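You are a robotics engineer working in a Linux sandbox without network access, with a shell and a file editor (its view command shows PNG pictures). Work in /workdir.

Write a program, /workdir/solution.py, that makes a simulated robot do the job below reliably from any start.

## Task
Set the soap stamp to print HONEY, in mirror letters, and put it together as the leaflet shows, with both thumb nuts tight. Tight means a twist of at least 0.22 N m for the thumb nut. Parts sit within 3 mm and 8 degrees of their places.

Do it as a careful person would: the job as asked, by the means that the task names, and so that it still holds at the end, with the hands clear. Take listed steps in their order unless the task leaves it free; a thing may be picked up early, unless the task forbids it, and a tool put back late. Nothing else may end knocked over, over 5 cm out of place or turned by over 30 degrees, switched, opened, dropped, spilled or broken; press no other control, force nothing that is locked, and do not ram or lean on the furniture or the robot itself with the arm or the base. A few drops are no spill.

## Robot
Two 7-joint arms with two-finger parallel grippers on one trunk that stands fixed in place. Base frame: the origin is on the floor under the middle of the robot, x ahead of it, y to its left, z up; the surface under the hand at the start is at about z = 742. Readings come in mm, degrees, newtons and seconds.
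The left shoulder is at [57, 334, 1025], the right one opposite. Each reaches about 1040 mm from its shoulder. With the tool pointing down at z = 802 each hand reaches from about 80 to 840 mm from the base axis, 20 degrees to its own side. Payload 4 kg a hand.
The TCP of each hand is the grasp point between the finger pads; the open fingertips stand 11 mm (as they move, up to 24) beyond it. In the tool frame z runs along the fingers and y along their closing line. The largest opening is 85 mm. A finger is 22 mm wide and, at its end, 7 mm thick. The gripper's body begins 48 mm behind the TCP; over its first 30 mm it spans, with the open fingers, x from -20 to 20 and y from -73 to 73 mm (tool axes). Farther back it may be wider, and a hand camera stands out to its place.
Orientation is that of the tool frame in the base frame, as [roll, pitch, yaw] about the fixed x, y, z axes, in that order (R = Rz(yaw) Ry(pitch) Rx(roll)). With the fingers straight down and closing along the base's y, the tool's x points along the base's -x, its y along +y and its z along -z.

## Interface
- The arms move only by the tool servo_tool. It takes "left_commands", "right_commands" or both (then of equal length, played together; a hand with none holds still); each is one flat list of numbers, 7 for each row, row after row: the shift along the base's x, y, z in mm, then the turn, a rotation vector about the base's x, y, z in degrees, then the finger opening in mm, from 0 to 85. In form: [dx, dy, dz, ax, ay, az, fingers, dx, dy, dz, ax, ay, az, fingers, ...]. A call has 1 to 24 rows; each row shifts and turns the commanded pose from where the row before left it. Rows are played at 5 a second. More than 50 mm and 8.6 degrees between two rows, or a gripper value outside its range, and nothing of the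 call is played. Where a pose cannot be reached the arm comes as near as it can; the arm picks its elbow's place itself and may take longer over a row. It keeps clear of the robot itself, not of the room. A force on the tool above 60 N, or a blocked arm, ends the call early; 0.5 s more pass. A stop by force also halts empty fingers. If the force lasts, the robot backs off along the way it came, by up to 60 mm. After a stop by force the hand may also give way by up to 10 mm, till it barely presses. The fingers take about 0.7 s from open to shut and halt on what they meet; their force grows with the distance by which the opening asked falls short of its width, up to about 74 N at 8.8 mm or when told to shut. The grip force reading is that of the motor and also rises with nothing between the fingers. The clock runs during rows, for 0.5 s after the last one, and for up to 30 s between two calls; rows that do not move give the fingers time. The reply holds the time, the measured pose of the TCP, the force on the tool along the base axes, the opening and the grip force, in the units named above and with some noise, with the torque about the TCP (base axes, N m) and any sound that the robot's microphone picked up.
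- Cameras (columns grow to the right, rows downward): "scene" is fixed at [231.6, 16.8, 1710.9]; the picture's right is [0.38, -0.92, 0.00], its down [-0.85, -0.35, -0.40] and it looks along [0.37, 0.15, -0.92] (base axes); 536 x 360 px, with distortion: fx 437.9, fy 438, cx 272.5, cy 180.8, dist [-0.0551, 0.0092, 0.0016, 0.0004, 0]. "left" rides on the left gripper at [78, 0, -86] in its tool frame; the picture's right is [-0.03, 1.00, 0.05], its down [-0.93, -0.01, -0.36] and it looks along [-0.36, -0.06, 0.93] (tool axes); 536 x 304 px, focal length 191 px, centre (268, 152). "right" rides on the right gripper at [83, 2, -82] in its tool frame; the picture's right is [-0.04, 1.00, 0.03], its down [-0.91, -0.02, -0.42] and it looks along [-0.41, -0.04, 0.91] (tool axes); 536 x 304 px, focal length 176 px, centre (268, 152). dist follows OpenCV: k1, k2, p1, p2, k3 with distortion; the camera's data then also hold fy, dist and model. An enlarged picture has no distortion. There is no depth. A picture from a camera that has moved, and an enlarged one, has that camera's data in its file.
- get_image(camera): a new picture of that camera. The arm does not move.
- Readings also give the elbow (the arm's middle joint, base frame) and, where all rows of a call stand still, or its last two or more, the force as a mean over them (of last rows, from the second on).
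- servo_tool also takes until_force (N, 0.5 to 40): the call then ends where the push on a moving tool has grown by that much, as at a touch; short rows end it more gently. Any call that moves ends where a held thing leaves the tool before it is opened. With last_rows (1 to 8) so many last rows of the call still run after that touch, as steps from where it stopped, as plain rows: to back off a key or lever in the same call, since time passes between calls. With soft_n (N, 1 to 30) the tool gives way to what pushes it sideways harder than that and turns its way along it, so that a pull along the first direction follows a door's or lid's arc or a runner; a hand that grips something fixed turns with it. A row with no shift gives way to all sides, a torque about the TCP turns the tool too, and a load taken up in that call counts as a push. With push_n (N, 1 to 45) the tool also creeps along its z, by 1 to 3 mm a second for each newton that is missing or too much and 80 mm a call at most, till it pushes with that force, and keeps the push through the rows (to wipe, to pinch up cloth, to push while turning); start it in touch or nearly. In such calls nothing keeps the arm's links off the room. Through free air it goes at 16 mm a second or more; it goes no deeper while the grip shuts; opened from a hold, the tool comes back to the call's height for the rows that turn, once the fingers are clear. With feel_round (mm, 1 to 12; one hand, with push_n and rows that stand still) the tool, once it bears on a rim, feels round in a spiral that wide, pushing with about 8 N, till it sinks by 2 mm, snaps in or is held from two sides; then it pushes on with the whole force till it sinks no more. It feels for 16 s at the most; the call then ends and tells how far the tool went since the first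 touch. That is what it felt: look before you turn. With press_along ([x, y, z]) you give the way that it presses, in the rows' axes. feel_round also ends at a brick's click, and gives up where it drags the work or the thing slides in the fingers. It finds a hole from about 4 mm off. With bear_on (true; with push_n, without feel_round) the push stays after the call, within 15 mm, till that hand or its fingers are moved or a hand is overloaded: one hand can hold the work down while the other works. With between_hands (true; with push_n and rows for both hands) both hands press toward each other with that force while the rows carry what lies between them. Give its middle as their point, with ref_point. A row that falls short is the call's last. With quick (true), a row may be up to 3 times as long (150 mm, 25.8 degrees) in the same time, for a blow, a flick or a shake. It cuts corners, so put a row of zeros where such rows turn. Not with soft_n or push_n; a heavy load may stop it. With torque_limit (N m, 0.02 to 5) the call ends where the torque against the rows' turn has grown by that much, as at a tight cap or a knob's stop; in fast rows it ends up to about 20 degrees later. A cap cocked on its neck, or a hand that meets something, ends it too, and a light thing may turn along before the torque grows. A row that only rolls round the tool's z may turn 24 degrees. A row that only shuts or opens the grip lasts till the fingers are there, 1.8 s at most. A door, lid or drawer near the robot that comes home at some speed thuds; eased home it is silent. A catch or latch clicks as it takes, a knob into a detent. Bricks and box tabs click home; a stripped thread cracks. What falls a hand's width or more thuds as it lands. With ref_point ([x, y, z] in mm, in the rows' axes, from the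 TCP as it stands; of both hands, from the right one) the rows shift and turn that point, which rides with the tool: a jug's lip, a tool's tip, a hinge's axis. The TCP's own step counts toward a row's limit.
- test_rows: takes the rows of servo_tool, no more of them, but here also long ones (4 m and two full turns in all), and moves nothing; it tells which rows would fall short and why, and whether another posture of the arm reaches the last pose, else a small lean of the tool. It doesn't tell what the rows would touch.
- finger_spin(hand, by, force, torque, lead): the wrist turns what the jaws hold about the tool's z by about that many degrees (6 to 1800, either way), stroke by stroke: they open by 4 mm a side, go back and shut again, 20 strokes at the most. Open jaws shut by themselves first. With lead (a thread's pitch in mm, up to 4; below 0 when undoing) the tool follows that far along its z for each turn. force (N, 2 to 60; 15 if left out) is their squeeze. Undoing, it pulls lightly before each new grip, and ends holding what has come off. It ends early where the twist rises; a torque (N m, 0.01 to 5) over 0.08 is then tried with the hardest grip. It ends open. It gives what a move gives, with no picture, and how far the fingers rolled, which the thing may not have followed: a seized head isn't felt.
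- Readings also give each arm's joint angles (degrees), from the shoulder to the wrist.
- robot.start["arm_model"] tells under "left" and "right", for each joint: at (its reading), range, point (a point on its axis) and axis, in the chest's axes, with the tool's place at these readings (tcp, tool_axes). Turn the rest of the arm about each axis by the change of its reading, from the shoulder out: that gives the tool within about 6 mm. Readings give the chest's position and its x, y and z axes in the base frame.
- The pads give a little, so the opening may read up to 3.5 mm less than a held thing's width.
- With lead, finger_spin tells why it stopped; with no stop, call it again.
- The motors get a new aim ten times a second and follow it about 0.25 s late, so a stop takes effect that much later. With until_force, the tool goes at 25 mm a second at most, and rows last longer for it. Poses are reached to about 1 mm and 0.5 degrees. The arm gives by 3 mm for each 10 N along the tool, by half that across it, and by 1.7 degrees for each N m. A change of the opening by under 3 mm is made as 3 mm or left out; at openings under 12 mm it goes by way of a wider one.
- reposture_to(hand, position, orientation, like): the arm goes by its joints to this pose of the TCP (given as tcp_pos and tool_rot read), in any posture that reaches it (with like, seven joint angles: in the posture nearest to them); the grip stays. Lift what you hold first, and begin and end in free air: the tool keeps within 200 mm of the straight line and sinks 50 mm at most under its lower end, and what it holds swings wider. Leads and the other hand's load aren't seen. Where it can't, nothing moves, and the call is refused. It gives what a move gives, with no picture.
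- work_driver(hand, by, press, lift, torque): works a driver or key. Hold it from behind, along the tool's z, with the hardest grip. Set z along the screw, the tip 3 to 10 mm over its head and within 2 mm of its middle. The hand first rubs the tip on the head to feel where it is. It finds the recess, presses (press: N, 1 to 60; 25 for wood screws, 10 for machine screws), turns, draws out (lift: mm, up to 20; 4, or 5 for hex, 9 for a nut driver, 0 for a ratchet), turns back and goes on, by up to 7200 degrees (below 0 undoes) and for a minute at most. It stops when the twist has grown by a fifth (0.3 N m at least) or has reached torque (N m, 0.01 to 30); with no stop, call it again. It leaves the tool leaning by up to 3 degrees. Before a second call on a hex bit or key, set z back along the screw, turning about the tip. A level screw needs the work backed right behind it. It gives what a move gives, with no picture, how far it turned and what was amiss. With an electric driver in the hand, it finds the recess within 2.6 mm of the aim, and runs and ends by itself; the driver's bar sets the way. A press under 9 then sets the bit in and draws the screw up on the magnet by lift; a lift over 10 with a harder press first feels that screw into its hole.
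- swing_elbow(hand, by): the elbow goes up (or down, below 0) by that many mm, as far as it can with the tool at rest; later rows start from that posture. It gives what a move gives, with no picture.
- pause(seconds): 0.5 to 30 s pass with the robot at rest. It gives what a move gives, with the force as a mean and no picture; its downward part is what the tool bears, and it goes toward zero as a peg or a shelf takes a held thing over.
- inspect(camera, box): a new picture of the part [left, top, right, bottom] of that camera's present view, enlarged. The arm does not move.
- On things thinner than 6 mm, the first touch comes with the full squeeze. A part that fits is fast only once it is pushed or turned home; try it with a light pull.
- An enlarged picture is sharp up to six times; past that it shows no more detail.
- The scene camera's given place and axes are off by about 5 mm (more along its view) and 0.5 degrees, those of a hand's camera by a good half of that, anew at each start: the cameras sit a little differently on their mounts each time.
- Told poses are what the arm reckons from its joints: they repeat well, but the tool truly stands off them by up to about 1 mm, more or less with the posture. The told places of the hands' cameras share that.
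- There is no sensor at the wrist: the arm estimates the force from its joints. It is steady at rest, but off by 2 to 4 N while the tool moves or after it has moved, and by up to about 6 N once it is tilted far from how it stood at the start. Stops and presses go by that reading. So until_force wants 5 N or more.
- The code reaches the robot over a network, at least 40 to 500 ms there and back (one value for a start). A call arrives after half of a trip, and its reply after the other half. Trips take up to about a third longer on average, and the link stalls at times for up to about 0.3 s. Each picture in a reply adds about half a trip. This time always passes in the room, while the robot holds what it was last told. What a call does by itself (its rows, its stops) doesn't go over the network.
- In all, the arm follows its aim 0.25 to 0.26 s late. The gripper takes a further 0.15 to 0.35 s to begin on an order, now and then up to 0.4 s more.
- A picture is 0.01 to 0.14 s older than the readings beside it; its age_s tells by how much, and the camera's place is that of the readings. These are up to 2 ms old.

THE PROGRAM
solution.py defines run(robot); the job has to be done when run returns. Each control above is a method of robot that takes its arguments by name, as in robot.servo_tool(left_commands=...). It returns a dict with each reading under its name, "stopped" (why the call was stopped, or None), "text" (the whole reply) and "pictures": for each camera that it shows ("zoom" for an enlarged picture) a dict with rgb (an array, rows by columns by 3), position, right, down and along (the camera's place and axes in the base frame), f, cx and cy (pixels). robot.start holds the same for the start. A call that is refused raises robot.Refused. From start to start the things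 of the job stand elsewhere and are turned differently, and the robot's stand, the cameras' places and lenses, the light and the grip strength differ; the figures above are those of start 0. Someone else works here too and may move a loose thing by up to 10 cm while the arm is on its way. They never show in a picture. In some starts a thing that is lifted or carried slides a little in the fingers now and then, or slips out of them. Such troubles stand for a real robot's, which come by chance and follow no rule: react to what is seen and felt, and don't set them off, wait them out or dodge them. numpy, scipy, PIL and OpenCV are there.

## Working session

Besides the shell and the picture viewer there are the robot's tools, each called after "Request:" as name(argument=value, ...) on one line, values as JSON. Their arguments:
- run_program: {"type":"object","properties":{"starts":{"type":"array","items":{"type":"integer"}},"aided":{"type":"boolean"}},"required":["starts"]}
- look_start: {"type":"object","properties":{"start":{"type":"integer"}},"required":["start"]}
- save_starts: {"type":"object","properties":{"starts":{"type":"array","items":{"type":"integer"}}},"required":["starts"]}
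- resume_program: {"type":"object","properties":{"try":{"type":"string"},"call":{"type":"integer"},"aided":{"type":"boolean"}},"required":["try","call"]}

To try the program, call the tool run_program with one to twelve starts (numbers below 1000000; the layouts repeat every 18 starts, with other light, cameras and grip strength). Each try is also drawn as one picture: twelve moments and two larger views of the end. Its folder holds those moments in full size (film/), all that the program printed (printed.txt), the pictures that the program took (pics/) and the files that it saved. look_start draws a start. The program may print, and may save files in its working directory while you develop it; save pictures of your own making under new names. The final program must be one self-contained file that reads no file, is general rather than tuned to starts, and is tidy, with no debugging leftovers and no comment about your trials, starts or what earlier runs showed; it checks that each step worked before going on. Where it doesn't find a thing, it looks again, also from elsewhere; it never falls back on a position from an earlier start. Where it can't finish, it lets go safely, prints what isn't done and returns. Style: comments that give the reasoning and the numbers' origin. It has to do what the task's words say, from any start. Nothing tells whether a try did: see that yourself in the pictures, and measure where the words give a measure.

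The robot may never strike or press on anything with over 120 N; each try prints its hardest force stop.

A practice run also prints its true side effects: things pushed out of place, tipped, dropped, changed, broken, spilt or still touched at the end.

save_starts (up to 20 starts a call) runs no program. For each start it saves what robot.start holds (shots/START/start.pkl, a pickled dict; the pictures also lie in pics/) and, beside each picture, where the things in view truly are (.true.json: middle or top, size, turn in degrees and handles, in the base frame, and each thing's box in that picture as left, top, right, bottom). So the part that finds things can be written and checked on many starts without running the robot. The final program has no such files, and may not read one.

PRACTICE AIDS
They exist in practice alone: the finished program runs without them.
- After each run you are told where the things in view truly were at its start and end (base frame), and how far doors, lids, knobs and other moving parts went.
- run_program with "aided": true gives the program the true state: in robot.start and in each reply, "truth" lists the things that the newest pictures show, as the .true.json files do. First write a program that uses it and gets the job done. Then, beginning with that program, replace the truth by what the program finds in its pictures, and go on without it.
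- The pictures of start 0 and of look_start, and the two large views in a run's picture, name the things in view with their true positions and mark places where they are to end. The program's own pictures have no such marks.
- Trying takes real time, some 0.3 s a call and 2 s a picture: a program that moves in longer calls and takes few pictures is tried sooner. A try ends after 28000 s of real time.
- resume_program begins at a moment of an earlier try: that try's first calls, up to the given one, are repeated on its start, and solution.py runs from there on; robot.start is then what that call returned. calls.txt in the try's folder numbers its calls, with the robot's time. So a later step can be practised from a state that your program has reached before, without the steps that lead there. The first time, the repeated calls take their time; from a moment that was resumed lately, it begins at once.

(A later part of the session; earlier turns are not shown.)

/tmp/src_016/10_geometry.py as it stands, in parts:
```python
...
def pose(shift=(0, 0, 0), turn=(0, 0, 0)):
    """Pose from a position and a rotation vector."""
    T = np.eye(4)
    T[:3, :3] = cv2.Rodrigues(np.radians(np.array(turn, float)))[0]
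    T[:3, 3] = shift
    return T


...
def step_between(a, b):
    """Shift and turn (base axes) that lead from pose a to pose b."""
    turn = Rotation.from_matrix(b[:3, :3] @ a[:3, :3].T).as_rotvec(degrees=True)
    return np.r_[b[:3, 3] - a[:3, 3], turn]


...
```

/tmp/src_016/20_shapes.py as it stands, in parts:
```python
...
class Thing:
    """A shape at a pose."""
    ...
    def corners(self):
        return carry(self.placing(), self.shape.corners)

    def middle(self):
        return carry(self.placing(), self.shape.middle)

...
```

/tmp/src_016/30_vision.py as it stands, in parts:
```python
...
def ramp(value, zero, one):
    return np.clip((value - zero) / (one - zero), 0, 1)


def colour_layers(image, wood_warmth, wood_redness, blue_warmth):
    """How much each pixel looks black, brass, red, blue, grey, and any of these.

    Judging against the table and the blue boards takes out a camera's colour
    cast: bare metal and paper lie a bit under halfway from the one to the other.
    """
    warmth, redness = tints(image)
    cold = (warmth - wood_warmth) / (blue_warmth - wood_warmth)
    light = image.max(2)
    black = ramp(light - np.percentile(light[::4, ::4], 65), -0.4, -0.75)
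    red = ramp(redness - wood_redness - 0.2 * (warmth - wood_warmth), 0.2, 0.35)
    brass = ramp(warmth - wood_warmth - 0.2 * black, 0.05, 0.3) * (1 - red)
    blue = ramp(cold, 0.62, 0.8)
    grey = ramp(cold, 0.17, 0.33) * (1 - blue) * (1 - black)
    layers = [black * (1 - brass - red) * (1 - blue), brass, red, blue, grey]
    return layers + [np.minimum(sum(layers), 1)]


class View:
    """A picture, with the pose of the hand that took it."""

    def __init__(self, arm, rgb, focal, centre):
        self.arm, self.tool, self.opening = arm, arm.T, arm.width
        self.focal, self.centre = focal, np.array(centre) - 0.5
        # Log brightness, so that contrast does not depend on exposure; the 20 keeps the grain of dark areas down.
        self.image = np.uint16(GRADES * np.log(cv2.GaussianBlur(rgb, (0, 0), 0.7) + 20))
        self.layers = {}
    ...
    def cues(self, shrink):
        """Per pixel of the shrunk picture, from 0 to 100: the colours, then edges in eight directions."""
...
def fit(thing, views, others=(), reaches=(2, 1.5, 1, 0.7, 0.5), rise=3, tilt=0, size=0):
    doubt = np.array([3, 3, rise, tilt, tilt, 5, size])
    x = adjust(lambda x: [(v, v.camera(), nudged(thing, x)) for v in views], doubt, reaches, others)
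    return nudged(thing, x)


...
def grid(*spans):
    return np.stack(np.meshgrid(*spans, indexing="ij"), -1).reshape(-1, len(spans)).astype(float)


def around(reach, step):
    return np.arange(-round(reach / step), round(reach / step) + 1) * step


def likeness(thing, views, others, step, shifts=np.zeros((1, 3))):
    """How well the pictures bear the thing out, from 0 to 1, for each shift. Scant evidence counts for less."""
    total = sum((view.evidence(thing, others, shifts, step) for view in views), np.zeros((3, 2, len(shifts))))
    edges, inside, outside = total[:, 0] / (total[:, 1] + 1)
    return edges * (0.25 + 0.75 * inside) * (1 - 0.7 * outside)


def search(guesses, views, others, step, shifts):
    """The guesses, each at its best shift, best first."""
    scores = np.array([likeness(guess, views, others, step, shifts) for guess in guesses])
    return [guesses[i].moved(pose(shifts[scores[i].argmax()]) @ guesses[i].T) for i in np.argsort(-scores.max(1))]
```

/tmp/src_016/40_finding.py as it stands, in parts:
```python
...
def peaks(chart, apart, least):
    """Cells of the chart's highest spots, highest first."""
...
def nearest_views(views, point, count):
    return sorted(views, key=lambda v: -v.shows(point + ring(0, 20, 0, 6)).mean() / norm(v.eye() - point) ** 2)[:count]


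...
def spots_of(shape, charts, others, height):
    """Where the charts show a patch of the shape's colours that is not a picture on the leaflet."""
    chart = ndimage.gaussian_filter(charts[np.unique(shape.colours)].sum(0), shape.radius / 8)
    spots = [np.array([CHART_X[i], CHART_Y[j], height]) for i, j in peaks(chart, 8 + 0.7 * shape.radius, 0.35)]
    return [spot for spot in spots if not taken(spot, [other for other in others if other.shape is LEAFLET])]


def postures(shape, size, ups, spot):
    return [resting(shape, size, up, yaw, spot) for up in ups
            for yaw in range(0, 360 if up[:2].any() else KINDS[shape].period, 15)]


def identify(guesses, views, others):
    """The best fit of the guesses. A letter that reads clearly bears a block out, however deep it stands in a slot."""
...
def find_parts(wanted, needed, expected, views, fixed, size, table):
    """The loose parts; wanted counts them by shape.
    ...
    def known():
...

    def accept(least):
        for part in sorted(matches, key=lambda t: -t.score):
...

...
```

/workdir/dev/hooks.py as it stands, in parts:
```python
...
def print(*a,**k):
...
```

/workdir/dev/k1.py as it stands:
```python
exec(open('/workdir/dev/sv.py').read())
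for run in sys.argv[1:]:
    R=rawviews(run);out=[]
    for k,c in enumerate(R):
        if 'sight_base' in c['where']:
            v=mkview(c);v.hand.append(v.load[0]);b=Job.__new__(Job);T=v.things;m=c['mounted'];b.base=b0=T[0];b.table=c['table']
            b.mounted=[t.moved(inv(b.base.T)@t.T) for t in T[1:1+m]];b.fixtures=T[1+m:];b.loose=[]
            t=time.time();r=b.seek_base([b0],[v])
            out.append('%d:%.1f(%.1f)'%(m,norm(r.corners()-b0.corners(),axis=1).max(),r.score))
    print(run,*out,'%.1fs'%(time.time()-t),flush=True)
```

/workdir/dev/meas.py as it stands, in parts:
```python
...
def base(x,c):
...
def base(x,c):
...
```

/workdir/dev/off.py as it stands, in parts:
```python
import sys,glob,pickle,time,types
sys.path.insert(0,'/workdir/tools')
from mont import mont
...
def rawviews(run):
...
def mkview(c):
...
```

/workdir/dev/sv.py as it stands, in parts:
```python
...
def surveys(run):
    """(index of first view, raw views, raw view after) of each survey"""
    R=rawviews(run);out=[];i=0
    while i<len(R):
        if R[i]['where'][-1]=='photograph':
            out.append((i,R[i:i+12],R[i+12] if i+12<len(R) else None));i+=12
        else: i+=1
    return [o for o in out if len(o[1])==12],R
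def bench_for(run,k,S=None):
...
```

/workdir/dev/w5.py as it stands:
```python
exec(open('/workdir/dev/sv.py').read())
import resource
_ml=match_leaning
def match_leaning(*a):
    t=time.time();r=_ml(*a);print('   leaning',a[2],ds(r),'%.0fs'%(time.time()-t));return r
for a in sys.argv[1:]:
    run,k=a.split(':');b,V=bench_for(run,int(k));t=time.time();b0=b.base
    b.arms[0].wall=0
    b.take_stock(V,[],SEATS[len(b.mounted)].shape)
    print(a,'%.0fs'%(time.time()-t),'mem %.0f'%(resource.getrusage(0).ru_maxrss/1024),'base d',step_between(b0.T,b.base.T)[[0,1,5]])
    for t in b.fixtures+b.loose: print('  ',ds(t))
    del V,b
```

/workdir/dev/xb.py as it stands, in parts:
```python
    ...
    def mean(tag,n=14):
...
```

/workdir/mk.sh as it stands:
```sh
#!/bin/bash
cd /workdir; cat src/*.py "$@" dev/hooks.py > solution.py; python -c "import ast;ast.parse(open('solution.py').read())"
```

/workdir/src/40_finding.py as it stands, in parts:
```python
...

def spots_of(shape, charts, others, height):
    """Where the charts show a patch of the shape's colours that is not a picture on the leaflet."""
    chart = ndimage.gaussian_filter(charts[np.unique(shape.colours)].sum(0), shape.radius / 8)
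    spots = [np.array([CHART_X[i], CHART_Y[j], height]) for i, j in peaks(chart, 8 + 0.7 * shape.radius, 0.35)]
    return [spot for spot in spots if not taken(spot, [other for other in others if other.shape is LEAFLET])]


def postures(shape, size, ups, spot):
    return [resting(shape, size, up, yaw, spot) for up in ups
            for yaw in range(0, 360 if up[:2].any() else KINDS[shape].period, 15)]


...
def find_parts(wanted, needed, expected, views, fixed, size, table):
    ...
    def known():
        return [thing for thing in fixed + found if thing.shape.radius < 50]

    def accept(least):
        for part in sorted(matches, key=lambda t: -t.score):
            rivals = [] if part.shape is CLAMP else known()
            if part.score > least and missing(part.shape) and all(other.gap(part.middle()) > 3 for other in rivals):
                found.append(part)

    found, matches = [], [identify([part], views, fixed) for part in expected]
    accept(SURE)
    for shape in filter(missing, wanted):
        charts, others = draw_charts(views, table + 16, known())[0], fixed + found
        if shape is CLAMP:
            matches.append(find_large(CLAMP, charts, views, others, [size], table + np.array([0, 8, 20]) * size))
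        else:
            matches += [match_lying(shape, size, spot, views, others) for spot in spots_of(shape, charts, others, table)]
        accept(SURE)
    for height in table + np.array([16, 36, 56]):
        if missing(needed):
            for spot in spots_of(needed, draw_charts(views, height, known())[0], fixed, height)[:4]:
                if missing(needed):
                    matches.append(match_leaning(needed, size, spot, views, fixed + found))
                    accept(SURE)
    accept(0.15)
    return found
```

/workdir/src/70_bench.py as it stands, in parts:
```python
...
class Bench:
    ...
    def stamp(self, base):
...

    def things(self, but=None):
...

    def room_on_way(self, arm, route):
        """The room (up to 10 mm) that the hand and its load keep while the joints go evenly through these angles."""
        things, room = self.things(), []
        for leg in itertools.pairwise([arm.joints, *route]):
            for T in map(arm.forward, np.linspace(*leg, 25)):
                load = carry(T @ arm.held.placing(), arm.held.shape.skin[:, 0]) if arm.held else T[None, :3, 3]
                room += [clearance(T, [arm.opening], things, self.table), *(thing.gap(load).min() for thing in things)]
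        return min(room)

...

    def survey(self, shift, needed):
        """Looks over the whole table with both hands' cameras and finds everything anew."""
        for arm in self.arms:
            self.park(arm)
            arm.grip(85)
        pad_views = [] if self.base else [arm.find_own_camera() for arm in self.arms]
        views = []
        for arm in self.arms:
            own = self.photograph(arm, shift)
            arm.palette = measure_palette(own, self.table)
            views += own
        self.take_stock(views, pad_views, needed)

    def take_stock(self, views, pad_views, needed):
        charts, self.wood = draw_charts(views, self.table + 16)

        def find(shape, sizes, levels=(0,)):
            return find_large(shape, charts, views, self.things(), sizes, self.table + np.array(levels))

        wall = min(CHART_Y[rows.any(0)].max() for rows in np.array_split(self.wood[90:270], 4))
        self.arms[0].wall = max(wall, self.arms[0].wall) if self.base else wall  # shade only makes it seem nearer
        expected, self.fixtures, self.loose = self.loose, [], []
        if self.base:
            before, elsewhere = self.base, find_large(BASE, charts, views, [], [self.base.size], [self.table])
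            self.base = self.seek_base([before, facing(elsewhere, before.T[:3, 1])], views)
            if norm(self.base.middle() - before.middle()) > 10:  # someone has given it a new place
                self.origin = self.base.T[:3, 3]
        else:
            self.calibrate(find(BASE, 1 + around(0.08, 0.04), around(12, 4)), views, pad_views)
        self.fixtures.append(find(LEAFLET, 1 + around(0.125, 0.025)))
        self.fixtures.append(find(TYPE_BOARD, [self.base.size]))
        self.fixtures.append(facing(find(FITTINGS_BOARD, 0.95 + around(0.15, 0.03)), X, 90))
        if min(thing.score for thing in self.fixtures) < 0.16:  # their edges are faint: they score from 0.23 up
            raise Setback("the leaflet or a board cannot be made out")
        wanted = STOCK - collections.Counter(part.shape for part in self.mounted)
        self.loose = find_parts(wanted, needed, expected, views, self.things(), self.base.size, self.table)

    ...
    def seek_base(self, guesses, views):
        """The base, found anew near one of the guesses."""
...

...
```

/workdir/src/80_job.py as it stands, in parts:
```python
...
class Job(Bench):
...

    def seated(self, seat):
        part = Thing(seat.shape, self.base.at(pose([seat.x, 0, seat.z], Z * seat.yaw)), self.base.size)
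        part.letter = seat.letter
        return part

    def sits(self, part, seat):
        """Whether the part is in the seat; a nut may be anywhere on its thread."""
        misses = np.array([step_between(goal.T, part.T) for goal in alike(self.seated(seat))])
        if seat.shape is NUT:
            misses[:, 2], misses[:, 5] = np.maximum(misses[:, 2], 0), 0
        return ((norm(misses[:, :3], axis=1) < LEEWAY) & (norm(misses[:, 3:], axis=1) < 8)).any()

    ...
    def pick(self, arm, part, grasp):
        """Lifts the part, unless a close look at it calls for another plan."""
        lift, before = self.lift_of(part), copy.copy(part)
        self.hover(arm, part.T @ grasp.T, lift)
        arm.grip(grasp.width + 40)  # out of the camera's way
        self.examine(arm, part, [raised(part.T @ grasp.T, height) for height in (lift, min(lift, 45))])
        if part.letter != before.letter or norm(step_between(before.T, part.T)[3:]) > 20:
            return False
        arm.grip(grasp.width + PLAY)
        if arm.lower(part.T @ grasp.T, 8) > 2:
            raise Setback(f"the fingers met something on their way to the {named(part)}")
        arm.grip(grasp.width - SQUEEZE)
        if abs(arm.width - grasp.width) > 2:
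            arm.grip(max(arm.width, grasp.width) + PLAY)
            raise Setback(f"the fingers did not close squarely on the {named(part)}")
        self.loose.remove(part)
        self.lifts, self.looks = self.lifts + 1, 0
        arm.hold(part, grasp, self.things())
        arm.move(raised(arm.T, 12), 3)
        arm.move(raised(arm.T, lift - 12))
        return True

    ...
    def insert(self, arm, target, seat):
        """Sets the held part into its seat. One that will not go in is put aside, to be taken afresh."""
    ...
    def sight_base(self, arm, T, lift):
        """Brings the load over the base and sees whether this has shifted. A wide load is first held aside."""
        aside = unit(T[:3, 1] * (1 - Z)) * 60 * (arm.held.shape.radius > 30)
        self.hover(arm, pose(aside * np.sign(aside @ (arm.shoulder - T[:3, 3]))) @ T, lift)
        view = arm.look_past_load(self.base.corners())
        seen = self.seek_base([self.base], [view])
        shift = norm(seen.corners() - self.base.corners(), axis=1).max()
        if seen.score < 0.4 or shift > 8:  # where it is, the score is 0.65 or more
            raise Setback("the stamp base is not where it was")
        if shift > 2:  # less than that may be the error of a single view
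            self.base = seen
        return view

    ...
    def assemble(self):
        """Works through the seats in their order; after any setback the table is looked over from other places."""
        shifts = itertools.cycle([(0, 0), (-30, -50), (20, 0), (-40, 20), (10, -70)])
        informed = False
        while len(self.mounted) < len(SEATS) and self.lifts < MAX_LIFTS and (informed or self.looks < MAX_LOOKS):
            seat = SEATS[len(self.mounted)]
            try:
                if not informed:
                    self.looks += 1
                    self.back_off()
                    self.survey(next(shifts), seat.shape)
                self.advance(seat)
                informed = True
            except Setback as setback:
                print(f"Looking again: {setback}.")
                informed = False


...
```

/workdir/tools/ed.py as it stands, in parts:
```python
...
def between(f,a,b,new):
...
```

```bash
cd /workdir && python - <<'E'
import sys;sys.path.insert(0,'/workdir/tools');from ed import *
sub('80','''        shift = norm(seen.corners() - self.base.corners(), axis=1).max()
        if seen.score < 0.4 or shift > 8:  # where it is, the score is 0.65 or more
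''','''        shift = norm(step_between(T, seen.T @ inv(self.base.T) @ T)[:3])
        if seen.score < 0.4 or shift > 7:  # where it is, the score is 0.6 or more
''')
sub('80','if shift > 2:  #','if shift > 1.5:  #')
sub('40','''    found, matches = [], [identify([part], views, fixed) for part in expected]
''','''    nearby = grid(*[around(4.5, 1.5)] * 3)
    found, matches = [], [identify([part, *search([part], nearest_views(views, part.middle(), 4), fixed, 1.5, nearby)],
                                   views, fixed) for part in expected]
''')
sub('30','''    brass = ramp(warmth - wood_warmth - 0.2 * black, 0.05, 0.3) * (1 - red)
''','''    glare = ramp(np.exp(image[..., 1]) - 20, 235, 250)  # overexposure halves a tint
    brass = ramp(warmth * (1 + glare) - wood_warmth - 0.2 * black, 0.05, 0.3) * (1 - red)
''')
sub('/workdir/dev/k1.py',"norm(r.corners()-b0.corners(),axis=1).max()","norm(step_between(b0.at(pose(X*SEATS[m].x)),r.at(pose(X*SEATS[m].x)))[:2])")
E
cat > dev/g1.py <<'E'
exec(open('/workdir/dev/sv.py').read())
new=colour_layers
s=open('/tmp/src_016/30_vision.py').read();exec(s[s.index('def colour_layers'):s.index('class View')]);old=colour_layers
for run in sys.argv[1:]:
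    R=rawviews(run);out=[]
    for k,c in enumerate(R):
        if 'examine' in c['where'] or c['where'][-1]=='photograph' and k<18:
            sc=[]
            for colour_layers in (old,new):
                v=mkview(c);P=[t for t in v.things[1+c['mounted']:] if t.shape in(NUT,BLOCK) and norm(t.middle()[:2]-c['T'][:2,3])<25]
                if not P:
                    if k<18: sc.append((v.cues(4)[BRASS]%255).mean()/100)
                    continue
                p=P[0];O=[t for t in v.things if t is not p]
                p=fit(search([p],[v],O,1,grid(around(5,1),around(5,1),[0]))[0],[v],O,reaches=(1,.7,.5,.4),rise=0);sc.append(likeness(p,[v],O,1.2)[0])
            if sc and abs(sc[0]-sc[1])>.01: out.append('%d:%.2f>%.2f'%(k,*sc))
    print(run,*out,flush=True)
E
(python dev/k1.py 016_start{23,24,26,28};python dev/g1.py 016_start{23,24,26,28} 015_start{1,11,17}; python dev/w5.py 016_start23:1 016_start23:4 | grep -v "_board\|leaflet") & python dev/k1.py 016_start{25,30,32,51};python dev/g1.py 016_start{25,30,32,51} 015_start{3,4,8,9}; wait
```

```text
016_start23 0:0.7(0.8) 1:1.0(1.5) 2:0.1(1.8) 3:0.3(2.2) 4:0.2(2.8) 5:1.3(0.6) 6:1.4(2.9) 7:0.3(3.3) 8:0.8(1.3) 9:0.3(3.2) 10:0.3(1.8) 11:1.8(3.3) 1.0s
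016_start25 0:0.5(0.7) 1:0.2(1.5) 2:0.2(2.1) 3:0.3(2.0) 4:0.1(2.8) 5:0.6(1.7) 6:0.6(3.7) 7:0.1(3.4) 8:0.4(0.8) 9:0.6(3.4) 10:0.2(1.6) 11:2.3(4.5) 0.9s
016_start24 0:0.6(0.8) 1:0.4(1.5) 2:0.7(1.4) 3:0.4(1.7) 4:0.2(1.5) 5:1.7(3.1) 6:0.3(3.6) 7:0.3(3.4) 8:0.4(1.6) 9:0.2(3.3) 10:1.1(4.2) 11:2.4(3.7) 11:0.2(2.4) 1.1s
016_start30 0:0.2(0.8) 1:0.3(1.2) 2:0.1(1.5) 3:0.6(1.3) 4:0.6(1.9) 5:0.2(3.3) 6:0.4(3.0) 7:1.1(2.5) 8:1.0(2.8) 9:0.6(3.1) 10:0.6(4.2) 11:4.5(4.4) 11:0.2(3.9) 1.1s
016_start26 0:0.0(0.8) 1:0.3(1.5) 2:0.1(1.7) 3:0.2(1.5) 4:0.1(1.9) 5:0.2(3.0) 6:0.2(2.3) 7:1.2(2.4) 8:0.7(2.9) 9:0.1(1.2) 10:0.4(3.8) 11:0.0(2.3) 1.1s
016_start32 0:0.7(0.7) 1:0.3(1.4) 2:0.7(1.6) 3:0.5(1.5) 4:0.2(1.7) 5:0.3(3.2) 6:0.3(0.7) 7:0.3(3.4) 8:0.5(3.1) 9:0.7(1.3) 10:0.4(3.8) 11:0.4(2.3) 1.1s
016_start28 0:0.8(0.8) 1:0.2(1.4) 2:0.5(1.2) 3:0.7(2.2) 4:0.3(2.9) 5:1.5(0.6) 6:0.5(4.0) 7:1.2(3.3) 8:0.2(3.1) 9:0.5(1.2) 10:0.5(2.3) 11:0.2(4.2) 1.0s
016_start51 0:0.4(0.8) 1:0.2(1.4) 2:0.1(1.6) 3:0.2(1.8) 4:0.1(1.7) 5:0.5(3.1) 6:0.1(3.5) 7:0.0(3.2) 8:0.1(1.4) 9:0.4(3.6) 10:0.6(3.9) 11:0.4(4.5) 1.1s
016_start23 37:0.45>0.49
016_start25 130:0.40>0.54 131:0.54>0.70 135:0.62>0.63 136:0.55>0.60
016_start24 96:0.34>0.49 97:0.52>0.60 101:0.73>0.76 102:0.27>0.52
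016_start30
016_start26 26:0.41>0.43 115:0.64>0.65 157:0.60>0.70 158:0.56>0.66
016_start32 101:0.61>0.62 142:0.57>0.62
016_start28 37:0.73>0.76 38:0.66>0.69 58:0.48>0.54 59:0.64>0.66 65:0.49>0.55 129:0.48>0.57
016_start51
015_start1
015_start3 142:0.55>0.58 143:0.54>0.60
015_start11 128:0.52>0.59 129:0.53>0.58
015_start4 119:0.69>0.72
015_start17 76:0.49>0.53 89:0.52>0.53 90:0.57>0.58
015_start8 25:0.34>0.38 33:0.40>0.47 54:0.52>0.54
015_start9 65:0.58>0.60 90:0.54>0.56 97:0.49>0.52 106:0.53>0.55
016_start23:1 21s mem 320 base d [-1.78 -1.39 -1.26]
   nut [586.4  74.8 798.9] y-127.5 t0.0 s0.66
   K [581.7 317.8 766.1] y-76.5 t0.0 s0.59
   L [590.6 280.6 765.9] y103.4 t0.0 s0.57
   leaning [844.   208.   778.98] nut [849.3 203.1 767.5] y176.5 t58.4 s0.21 5s
   leaning [854.    60.   798.98] nut [857.5  62.4 788.9] y143.8 t64.2 s0.20 5s
   leaning [848.   198.   798.98] nut [841.  204.4 784.7] y104.5 t68.4 s0.24 5s
   leaning [842.   -72.   798.98] nut [846.7 -67.8 787.1] y-117.1 t100.3 s0.15 5s
   leaning [842.    12.   798.98] nut [847.9   6.5 784.3] y142.2 t74.7 s0.22 5s
016_start23:4 45s mem 366 base d [0.09 0.02 0.02]
   L [590.4 280.6 765.8] y103.5 t0.0 s0.60
   K [581.7 317.8 766.1] y-76.6 t0.0 s0.59
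   nut [841.  204.4 784.7] y104.5 t68.4 s0.24
```

```bash
cd /workdir && python - <<'E'
import sys;sys.path.insert(0,'/workdir/tools');from ed import *
between('40','def spots_of(','def postures(','''def spots_of(shape, charts, height):
    """Where the charts show a patch of the shape's colours."""
    chart = ndimage.gaussian_filter(charts[np.unique(shape.colours)].sum(0), shape.radius / 8)
    return [np.array([CHART_X[i], CHART_Y[j], height]) for i, j in peaks(chart, 8 + 0.7 * shape.radius, 0.35)]


''')
sub('40',"if thing.shape.radius < 50]","if thing.shape.radius < 50 or thing.shape is LEAFLET]")
sub('40',"spots_of(shape, charts, others, table)","spots_of(shape, charts, table)")
sub('40',"known())[0], fixed, height)[:4]","known())[0], height)[:4]")
sub('80','''        return ((norm(misses[:, :3], axis=1) < LEEWAY) & (norm(misses[:, 3:], axis=1) < 8)).any()''',
'''        return part.score > SEEN and any(norm(miss[:3]) < LEEWAY and norm(miss[3:]) < 8 for miss in misses)''')
sub('80',"        if part.letter != before.letter or norm(","        if before.score < SEEN or part.letter != before.letter or norm(")
E
cat dev/r1.py; python dev/w5.py 016_start23:4 016_start30:1 016_start25:1 016_start25:2| grep -v "_board\|leaflet" & python dev/w5.py 016_start32:1 016_start32:3 016_start26:2 015_start8:1 | grep -v "_board\|leaflet"; wait
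```

```text
# replays first surveys from scratch and compares with the truth
exec(open('/workdir/dev/off.py').read())
import resource
nl=[0];_ml=match_leaning
def match_leaning(*a): nl[0]+=1;return _ml(*a)
for run in sys.argv[1:]:
    s=int(run.split('start')[1]);f=open(f'/workdir/runs/{run}/views.pkl','rb');R=[pickle.load(f) for i in range(18)]
    j=Job(types.SimpleNamespace(start=pickle.load(open(f'/workdir/shots/{s}/start.pkl','rb'))))
    def nxt(arm,*a):
        c=R.pop(0);assert c['arm']==arm.name;arm.T=c['T'];arm.width=c['width']
        return View(arm,np.float32(cv2.imdecode(c['rgb'],1)[...,::-1]),c['focal'],c['centre'])
    Arm.look=Arm.picture=nxt;Arm.grip=Arm.rest=Bench.fly=Bench.park=lambda *a:None
    t0=time.process_time();nl[0]=0
    try: j.survey((0,0),BLOCK)
    except Setback as e: print(run,e);continue
    o=[];T=truth(s)
    for t in j.loose:
        c=[u for u in T if SH.get(u['name'].split()[-1]) is t.shape]
        u=min(c,key=lambda u:norm(u['centre']-t.middle())) if c else dict(centre=0,tilt=0,name='? ? ?');d=norm(u['centre']-t.middle());tilt=angle(t.T[:3,2],Z)
        if t.shape is SPACER: tilt=min(tilt,180-tilt)
        if d>2.5 or abs(tilt-u['tilt'])>8 or t.score<SURE or t.letter and t.letter!=u['name'].split()[2].upper(): o.append('%s d%.1f t%.0f/%.0f s%.2f'%(t.letter or SN[t.shape],d,tilt,u['tilt'],t.score))
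    print(run,'%.0fs'%(time.process_time()-t0),'mem %.0f'%(resource.getrusage(0).ru_maxrss/1024),'lean',nl[0],'n',len(j.loose),'fix',' '.join('%.2f'%t.score for t in j.fixtures),j.fixtures[0].middle().round(),'; '.join(o),flush=True)
    del j
   leaning [694.   290.   762.65] block [693.8 288.9 758.1] y-113.6 t70.8 s0.46 14s
016_start32:1 37s mem 361 base d [ 0.39 -0.41 -0.09]
   guide [ 592.  -132.5  763.7] y-125.3 t0.0 s0.74
   guide [ 568.8 -258.3  763.1] y-128.5 t0.0 s0.68
   nut [ 569.6 -188.4  761.3] y6.7 t0.0 s0.64
   spacer [ 534.4 -128.8  761. ] y0.4 t0.0 s0.63
   nut [ 498.  -275.5  760.8] y4.0 t0.0 s0.62
   spacer [ 513.6 -235.4  759.8] y0.2 t0.0 s0.58
   block [652.4 148.8 752.2] y108.7 t90.0 s0.55
   clamp [ 664.4 -188.7  771.6] y85.3 t0.0 s0.55
   K [559.2 320.8 770.3] y-99.2 t0.0 s0.53
   L [553.4 283.  770.3] y81.2 t0.0 s0.47
   block [693.8 288.9 758.1] y-113.6 t70.8 s0.46
016_start32:3 22s mem 364 base d [ 0.31 -0.13 -0.06]
   L [553.4 281.8 770.7] y81.1 t0.0 s0.62
   K [559.6 320.8 771.1] y-98.8 t0.0 s0.53
   nut [367.3 -53.2 753.6] y3.5 t180.0 s0.50
016_start26:2 21s mem 365 base d [ 0.19  0.25 -0.23]
   K [609.5 378.3 764. ] y-91.1 t0.0 s0.65
   L [608.8 340.6 763.8] y89.0 t0.0 s0.59
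   nut [502.4 -31.1 746.4] y0.5 t0.0 s0.61
   leaning [ 558.   -114.    755.66] spacer [ 554.9 -114.1  753.9] y-28.8 t168.5 s0.25 3s
   leaning [582.   218.   755.66] spacer [583.3 221.8 769.8] y79.1 t74.6 s0.14 4s
   leaning [612.   376.   755.66] spacer [606.3 378.6 761.5] y-6.1 t90.0 s0.25 3s
   leaning [646.   180.   755.66] spacer [654.3 165.5 737.4] y33.0 t102.5 s0.10 3s
   leaning [668.   172.   775.66] spacer [663.8 175.1 776.6] y70.9 t74.5 s0.10 4s
   leaning [562.   232.   775.66] spacer [556.  232.6 785.7] y16.6 t80.2 s0.10 4s
   leaning [646.   186.   775.66] spacer [645.  184.9 771.5] y75.3 t75.2 s0.08 4s
   leaning [604.   210.   775.66] spacer [592.5 217.1 772.6] y71.1 t75.1 s0.14 4s
   leaning [562.   234.   795.66] spacer [558.7 241.6 802.9] y51.2 t84.3 s0.11 3s
   leaning [672.   176.   795.66] spacer [664.2 176.3 781. ] y70.2 t105.3 s0.09 4s
   leaning [646.   192.   795.66] spacer [638.3 193.8 806.2] y116.7 t96.0 s0.10 4s
   leaning [696.   162.   795.66] spacer [683.4 163.9 778.8] y35.5 t74.9 s0.07 4s
015_start8:1 107s mem 365 base d [ 0.54 -0.73  0.01]
   spacer [712.    9.4 744.7] y2.4 t0.0 s0.58
   guide [ 638.4 -164.3  747.9] y89.2 t0.0 s0.54
   L [608.5 341.3 762.3] y89.4 t0.0 s0.54
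   nut [ 573.7 -264.6  746.6] y9.9 t0.0 s0.44
   clamp [ 700.2 -119.   756.2] y-82.6 t0.0 s0.41
   guide [621.2 -78.5 747.5] y40.5 t0.0 s0.38
   nut [598.5   3.8 745.4] y22.2 t0.0 s0.35
   spacer [ 555.9 -112.3  743.1] y-0.0 t8.1 s0.33
   K [608.7 380.2 762.4] y-80.5 t0.0 s0.30
016_start23:4 25s mem 362 base d [0.09 0.02 0.02]
   L [590.4 280.6 765.8] y103.5 t0.0 s0.60
   K [581.7 317.8 766.1] y-76.6 t0.0 s0.59
   leaning [896.   426.   756.58] nut [885.8 427.2 754.1] y-20.4 t106.4 s0.15 4s
   leaning [684.    60.   756.58] nut [673.4  48.7 772.5] y-23.3 t53.9 s0.08 6s
   leaning [680.    40.   756.58] nut [667.3  48.  766. ] y-34.4 t121.4 s0.07 6s
   leaning [882.   422.   776.58] nut [889.4 412.2 762.7] y-173.7 t123.5 s0.12 5s
   leaning [682.    60.   776.58] nut [672.2  52.2 792.6] y-53.4 t54.5 s0.19 6s
   leaning [678.    40.   776.58] nut [668.6  48.9 788.3] y-91.0 t56.6 s0.15 6s
   leaning [680.    52.   796.58] nut [671.9  53.1 809.3] y-149.1 t129.1 s0.41 6s
   leaning [866.   416.   796.58] nut [855.9 416.2 790.1] y-136.5 t73.3 s0.12 5s
016_start30:1 91s mem 370 base d [-2.06  0.36 -2.08]
   L [590.2 331.  766.5] y107.7 t0.0 s0.61
   K [577.2 371.2 765.7] y-70.7 t0.0 s0.54
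   nut [671.9  53.1 809.3] y-149.1 t129.1 s0.41
   leaning [642.   116.   759.94] guide [642.  118.7 771.1] y-35.6 t90.0 s0.20 23s
   leaning [638.   114.   779.94] guide [646.8 120.7 794.4] y12.2 t0.0 s0.59 24s
016_start25:1 73s mem 373 base d [ 0.12 -0.11 -0.53]
   nut [ 455.5 -261.8  750.9] y6.4 t0.0 s0.71
   nut [545.8 -98.3 759. ] y13.2 t0.0 s0.67
   guide [ 621.  -249.5  761.2] y-107.8 t0.0 s0.65
   L [547.3 289.1 769.3] y78.4 t0.0 s0.64
   K [555.9 329.9 769.3] y-102.3 t0.0 s0.58
   guide [646.8 120.7 794.4] y12.2 t0.0 s0.59
016_start25:2 20s mem 373 base d [-1.97 -1.86 -1.1 ]
   nut [505.6  93.4 805.1] y-153.7 t0.0 s0.63
   K [555.8 329.8 769.5] y-101.8 t0.0 s0.59
   L [547.5 289.1 769.9] y78.2 t0.0 s0.49
```

```bash
cd /workdir && cat > dev/k2.py <<'E'
exec(open('/workdir/dev/sv.py').read())
for run in sys.argv[1:]:
    S=surveys(run);o=[]
    for k in range(min(len(S[0]),5)):
        b,V=bench_for(run,k,S);seat=SEATS[len(b.mounted)]
        if k: b.base=b.seek_base([b.base],V)
        part=b.seated(seat);fixed=b.stamp(b.base)
        r=identify([part,*search([part],nearest_views(V,part.middle(),4),fixed,1.5,grid(around(4.5,1.5),around(4.5,1.5),around(9,1.5)))],V,fixed)
        o.append('%d:%.2f%s'%(len(b.mounted),r.score,'S' if norm((r.middle()-part.middle())[:2])<2.5 else ''))
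        del b,V
    print(run,*o,flush=True)
E
python dev/k2.py 016_start{23,24,26,28} 015_start{1,11,17} & python dev/k2.py 016_start{25,30,32,51} 015_start{3,4,9}; wait
```

```text
016_start25 0:0.07S 8:0.58S 11:0.57S 11:0.67S 11:0.70S
016_start23 0:0.09S 11:0.67S 11:0.63S 11:0.69S 11:0.71S
016_start30 0:0.06 11:0.06
016_start24 0:0.06 11:0.03
016_start32 0:0.06 3:0.08S 3:0.08 11:0.03
016_start26 0:0.05S 11:0.03 11:0.03
016_start51 0:0.07 11:0.04
016_start28 0:0.07 9:0.05
015_start1 0:0.06 3:0.07 3:0.08 3:0.06 6:0.01S
015_start3 0:0.06 2:0.09 9:0.04S 11:0.03
015_start11 0:0.04 9:0.05S
015_start17 0:0.07S 1:0.08 1:0.07S 1:0.07
015_start4 0:0.08S 7:0.12 10:0.02S 11:0.03
015_start9 0:0.05S 0:0.07 0:0.05 1:0.09S
```

```bash
cd /workdir && python - <<'E'
import sys;sys.path.insert(0,'/workdir/tools');from ed import *
s='''    def seated(self, seat):
        part = Thing(seat.shape, self.base.at(pose([seat.x, 0, seat.z], Z * seat.yaw)), self.base.size)
        part.letter = seat.letter
        return part

'''
sub('80',s,'')
sub('70','    def room_on_way(',s+'    def room_on_way(')
sub('70','def survey(self, shift, needed):','def survey(self, shift, seat):')
sub('70','and finds everything anew."""','and finds everything anew; seat is the next to fill."""')
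sub('70','self.take_stock(views, pad_views, needed)','self.take_stock(views, pad_views, seat)')
sub('70','def take_stock(self, views, pad_views, needed):','def take_stock(self, views, pad_views, seat):')
sub('70','''        self.loose = find_parts(wanted, needed, expected, views,''','''        expected.append(self.seated(seat))
        self.loose = find_parts(wanted, seat.shape, expected, views,''')
sub('80','self.survey(next(shifts), seat.shape)','self.survey(next(shifts), seat)')
between('40','    nearby = grid(*[around(4.5, 1.5)] * 3)','    accept(SURE)\n    for shape','''    found, matches = [], []
    for part in expected:
        nearby = search([part], nearest_views(views, part.middle(), 4), fixed, 1.5,
                        grid(around(4.5, 1.5), around(4.5, 1.5), around(9, 1.5)))
        matches.append(identify([part] + nearby, views, fixed))
''')
sub('/workdir/dev/w5.py','SEATS[len(b.mounted)].shape','SEATS[len(b.mounted)]')
sub('/workdir/dev/r1.py','j.survey((0,0),BLOCK)','j.survey((0,0),SEATS[0])')
E
python dev/r1.py 016_start{23,24,26,28} & python dev/r1.py 016_start{25,30,32,51}; wait; python dev/w5.py 016_start23:4 | grep -v "_board\|leaflet"; ./mk.sh; df -h /workdir | tail -1
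```

```text
016_start23 42s mem 377 lean 0 n 14 fix 0.30 0.47 0.37 [922.  99. 870.] 
016_start25 46s mem 376 lean 0 n 14 fix 0.38 0.43 0.40 [909. 169. 880.] 
016_start24 49s mem 386 lean 0 n 14 fix 0.28 0.47 0.34 [943. 111. 886.] 
016_start26 43s mem 389 lean 0 n 14 fix 0.32 0.42 0.43 [957. 122. 882.] 
016_start30 117s mem 382 lean 3 n 14 fix 0.25 0.46 0.37 [915. 199. 864.] L d2.7 t0/0 s0.54
016_start32 41s mem 386 lean 0 n 14 fix 0.36 0.46 0.31 [888.  58. 886.] 
016_start28 73s mem 389 lean 2 n 14 fix 0.30 0.43 0.37 [932. -28. 887.] GUIDE d1.5 t0/0 s0.40
016_start51 41s mem 386 lean 0 n 14 fix 0.33 0.45 0.38 [895. 101. 877.] 
016_start23:4 20s mem 321 base d [0.09 0.02 0.02]
   nut [586.6  74.8 798.8] y-156.2 t0.0 s0.71
   L [590.4 280.6 765.8] y103.5 t0.0 s0.60
   K [581.7 317.8 766.1] y-76.6 t0.0 s0.59
/dev/vda        252G  3.5G   78G   5% /
```

```bash
cd /workdir && grep -c LEANING runs/016_start30/log.txt; grep -m4 "LEANING\|STOCK" runs/016_start30/log.txt runs/016_start28/log.txt; rm -rf runs/01[789]_*/pics; free -m
```

```text
11
runs/016_start30/log.txt:[165 125 v17]   LEANING [592.   330.   756.58] L [590.9 330.6 764.1] y107.8 t0.0 s0.55
runs/016_start30/log.txt:[165 125 v17] STOCK table 740.6 size 1.046 wall 670
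runs/016_start30/log.txt:[985 1405 v135]   LEANING [896.   426.   756.58] nut [886.5 427.6 753.3] y-21.4 t105.4 s0.13
runs/016_start30/log.txt:[985 1405 v135]   LEANING [684.    60.   756.58] nut [674.5  52.5 774. ] y-7.0 t53.4 s0.09
runs/016_start28/log.txt:[171 134 v17]   LEANING [270.   220.   759.19] block [283.3 221.6 762.8] y-3.1 t42.7 s0.16
runs/016_start28/log.txt:[171 134 v17]   LEANING [614.   300.   759.19] K [608.4 301.5 766.5] y-92.1 t0.0 s0.44
runs/016_start28/log.txt:[171 134 v17] STOCK table 743.2 size 1.003 wall 628
runs/016_start28/log.txt:[835 976 v110] STOCK table 743.2 size 1.003 wall 628
               total        used        free      shared  buff/cache   available
Mem:            3983         324        3388          13         498        3658
Swap:              0           0           0
```

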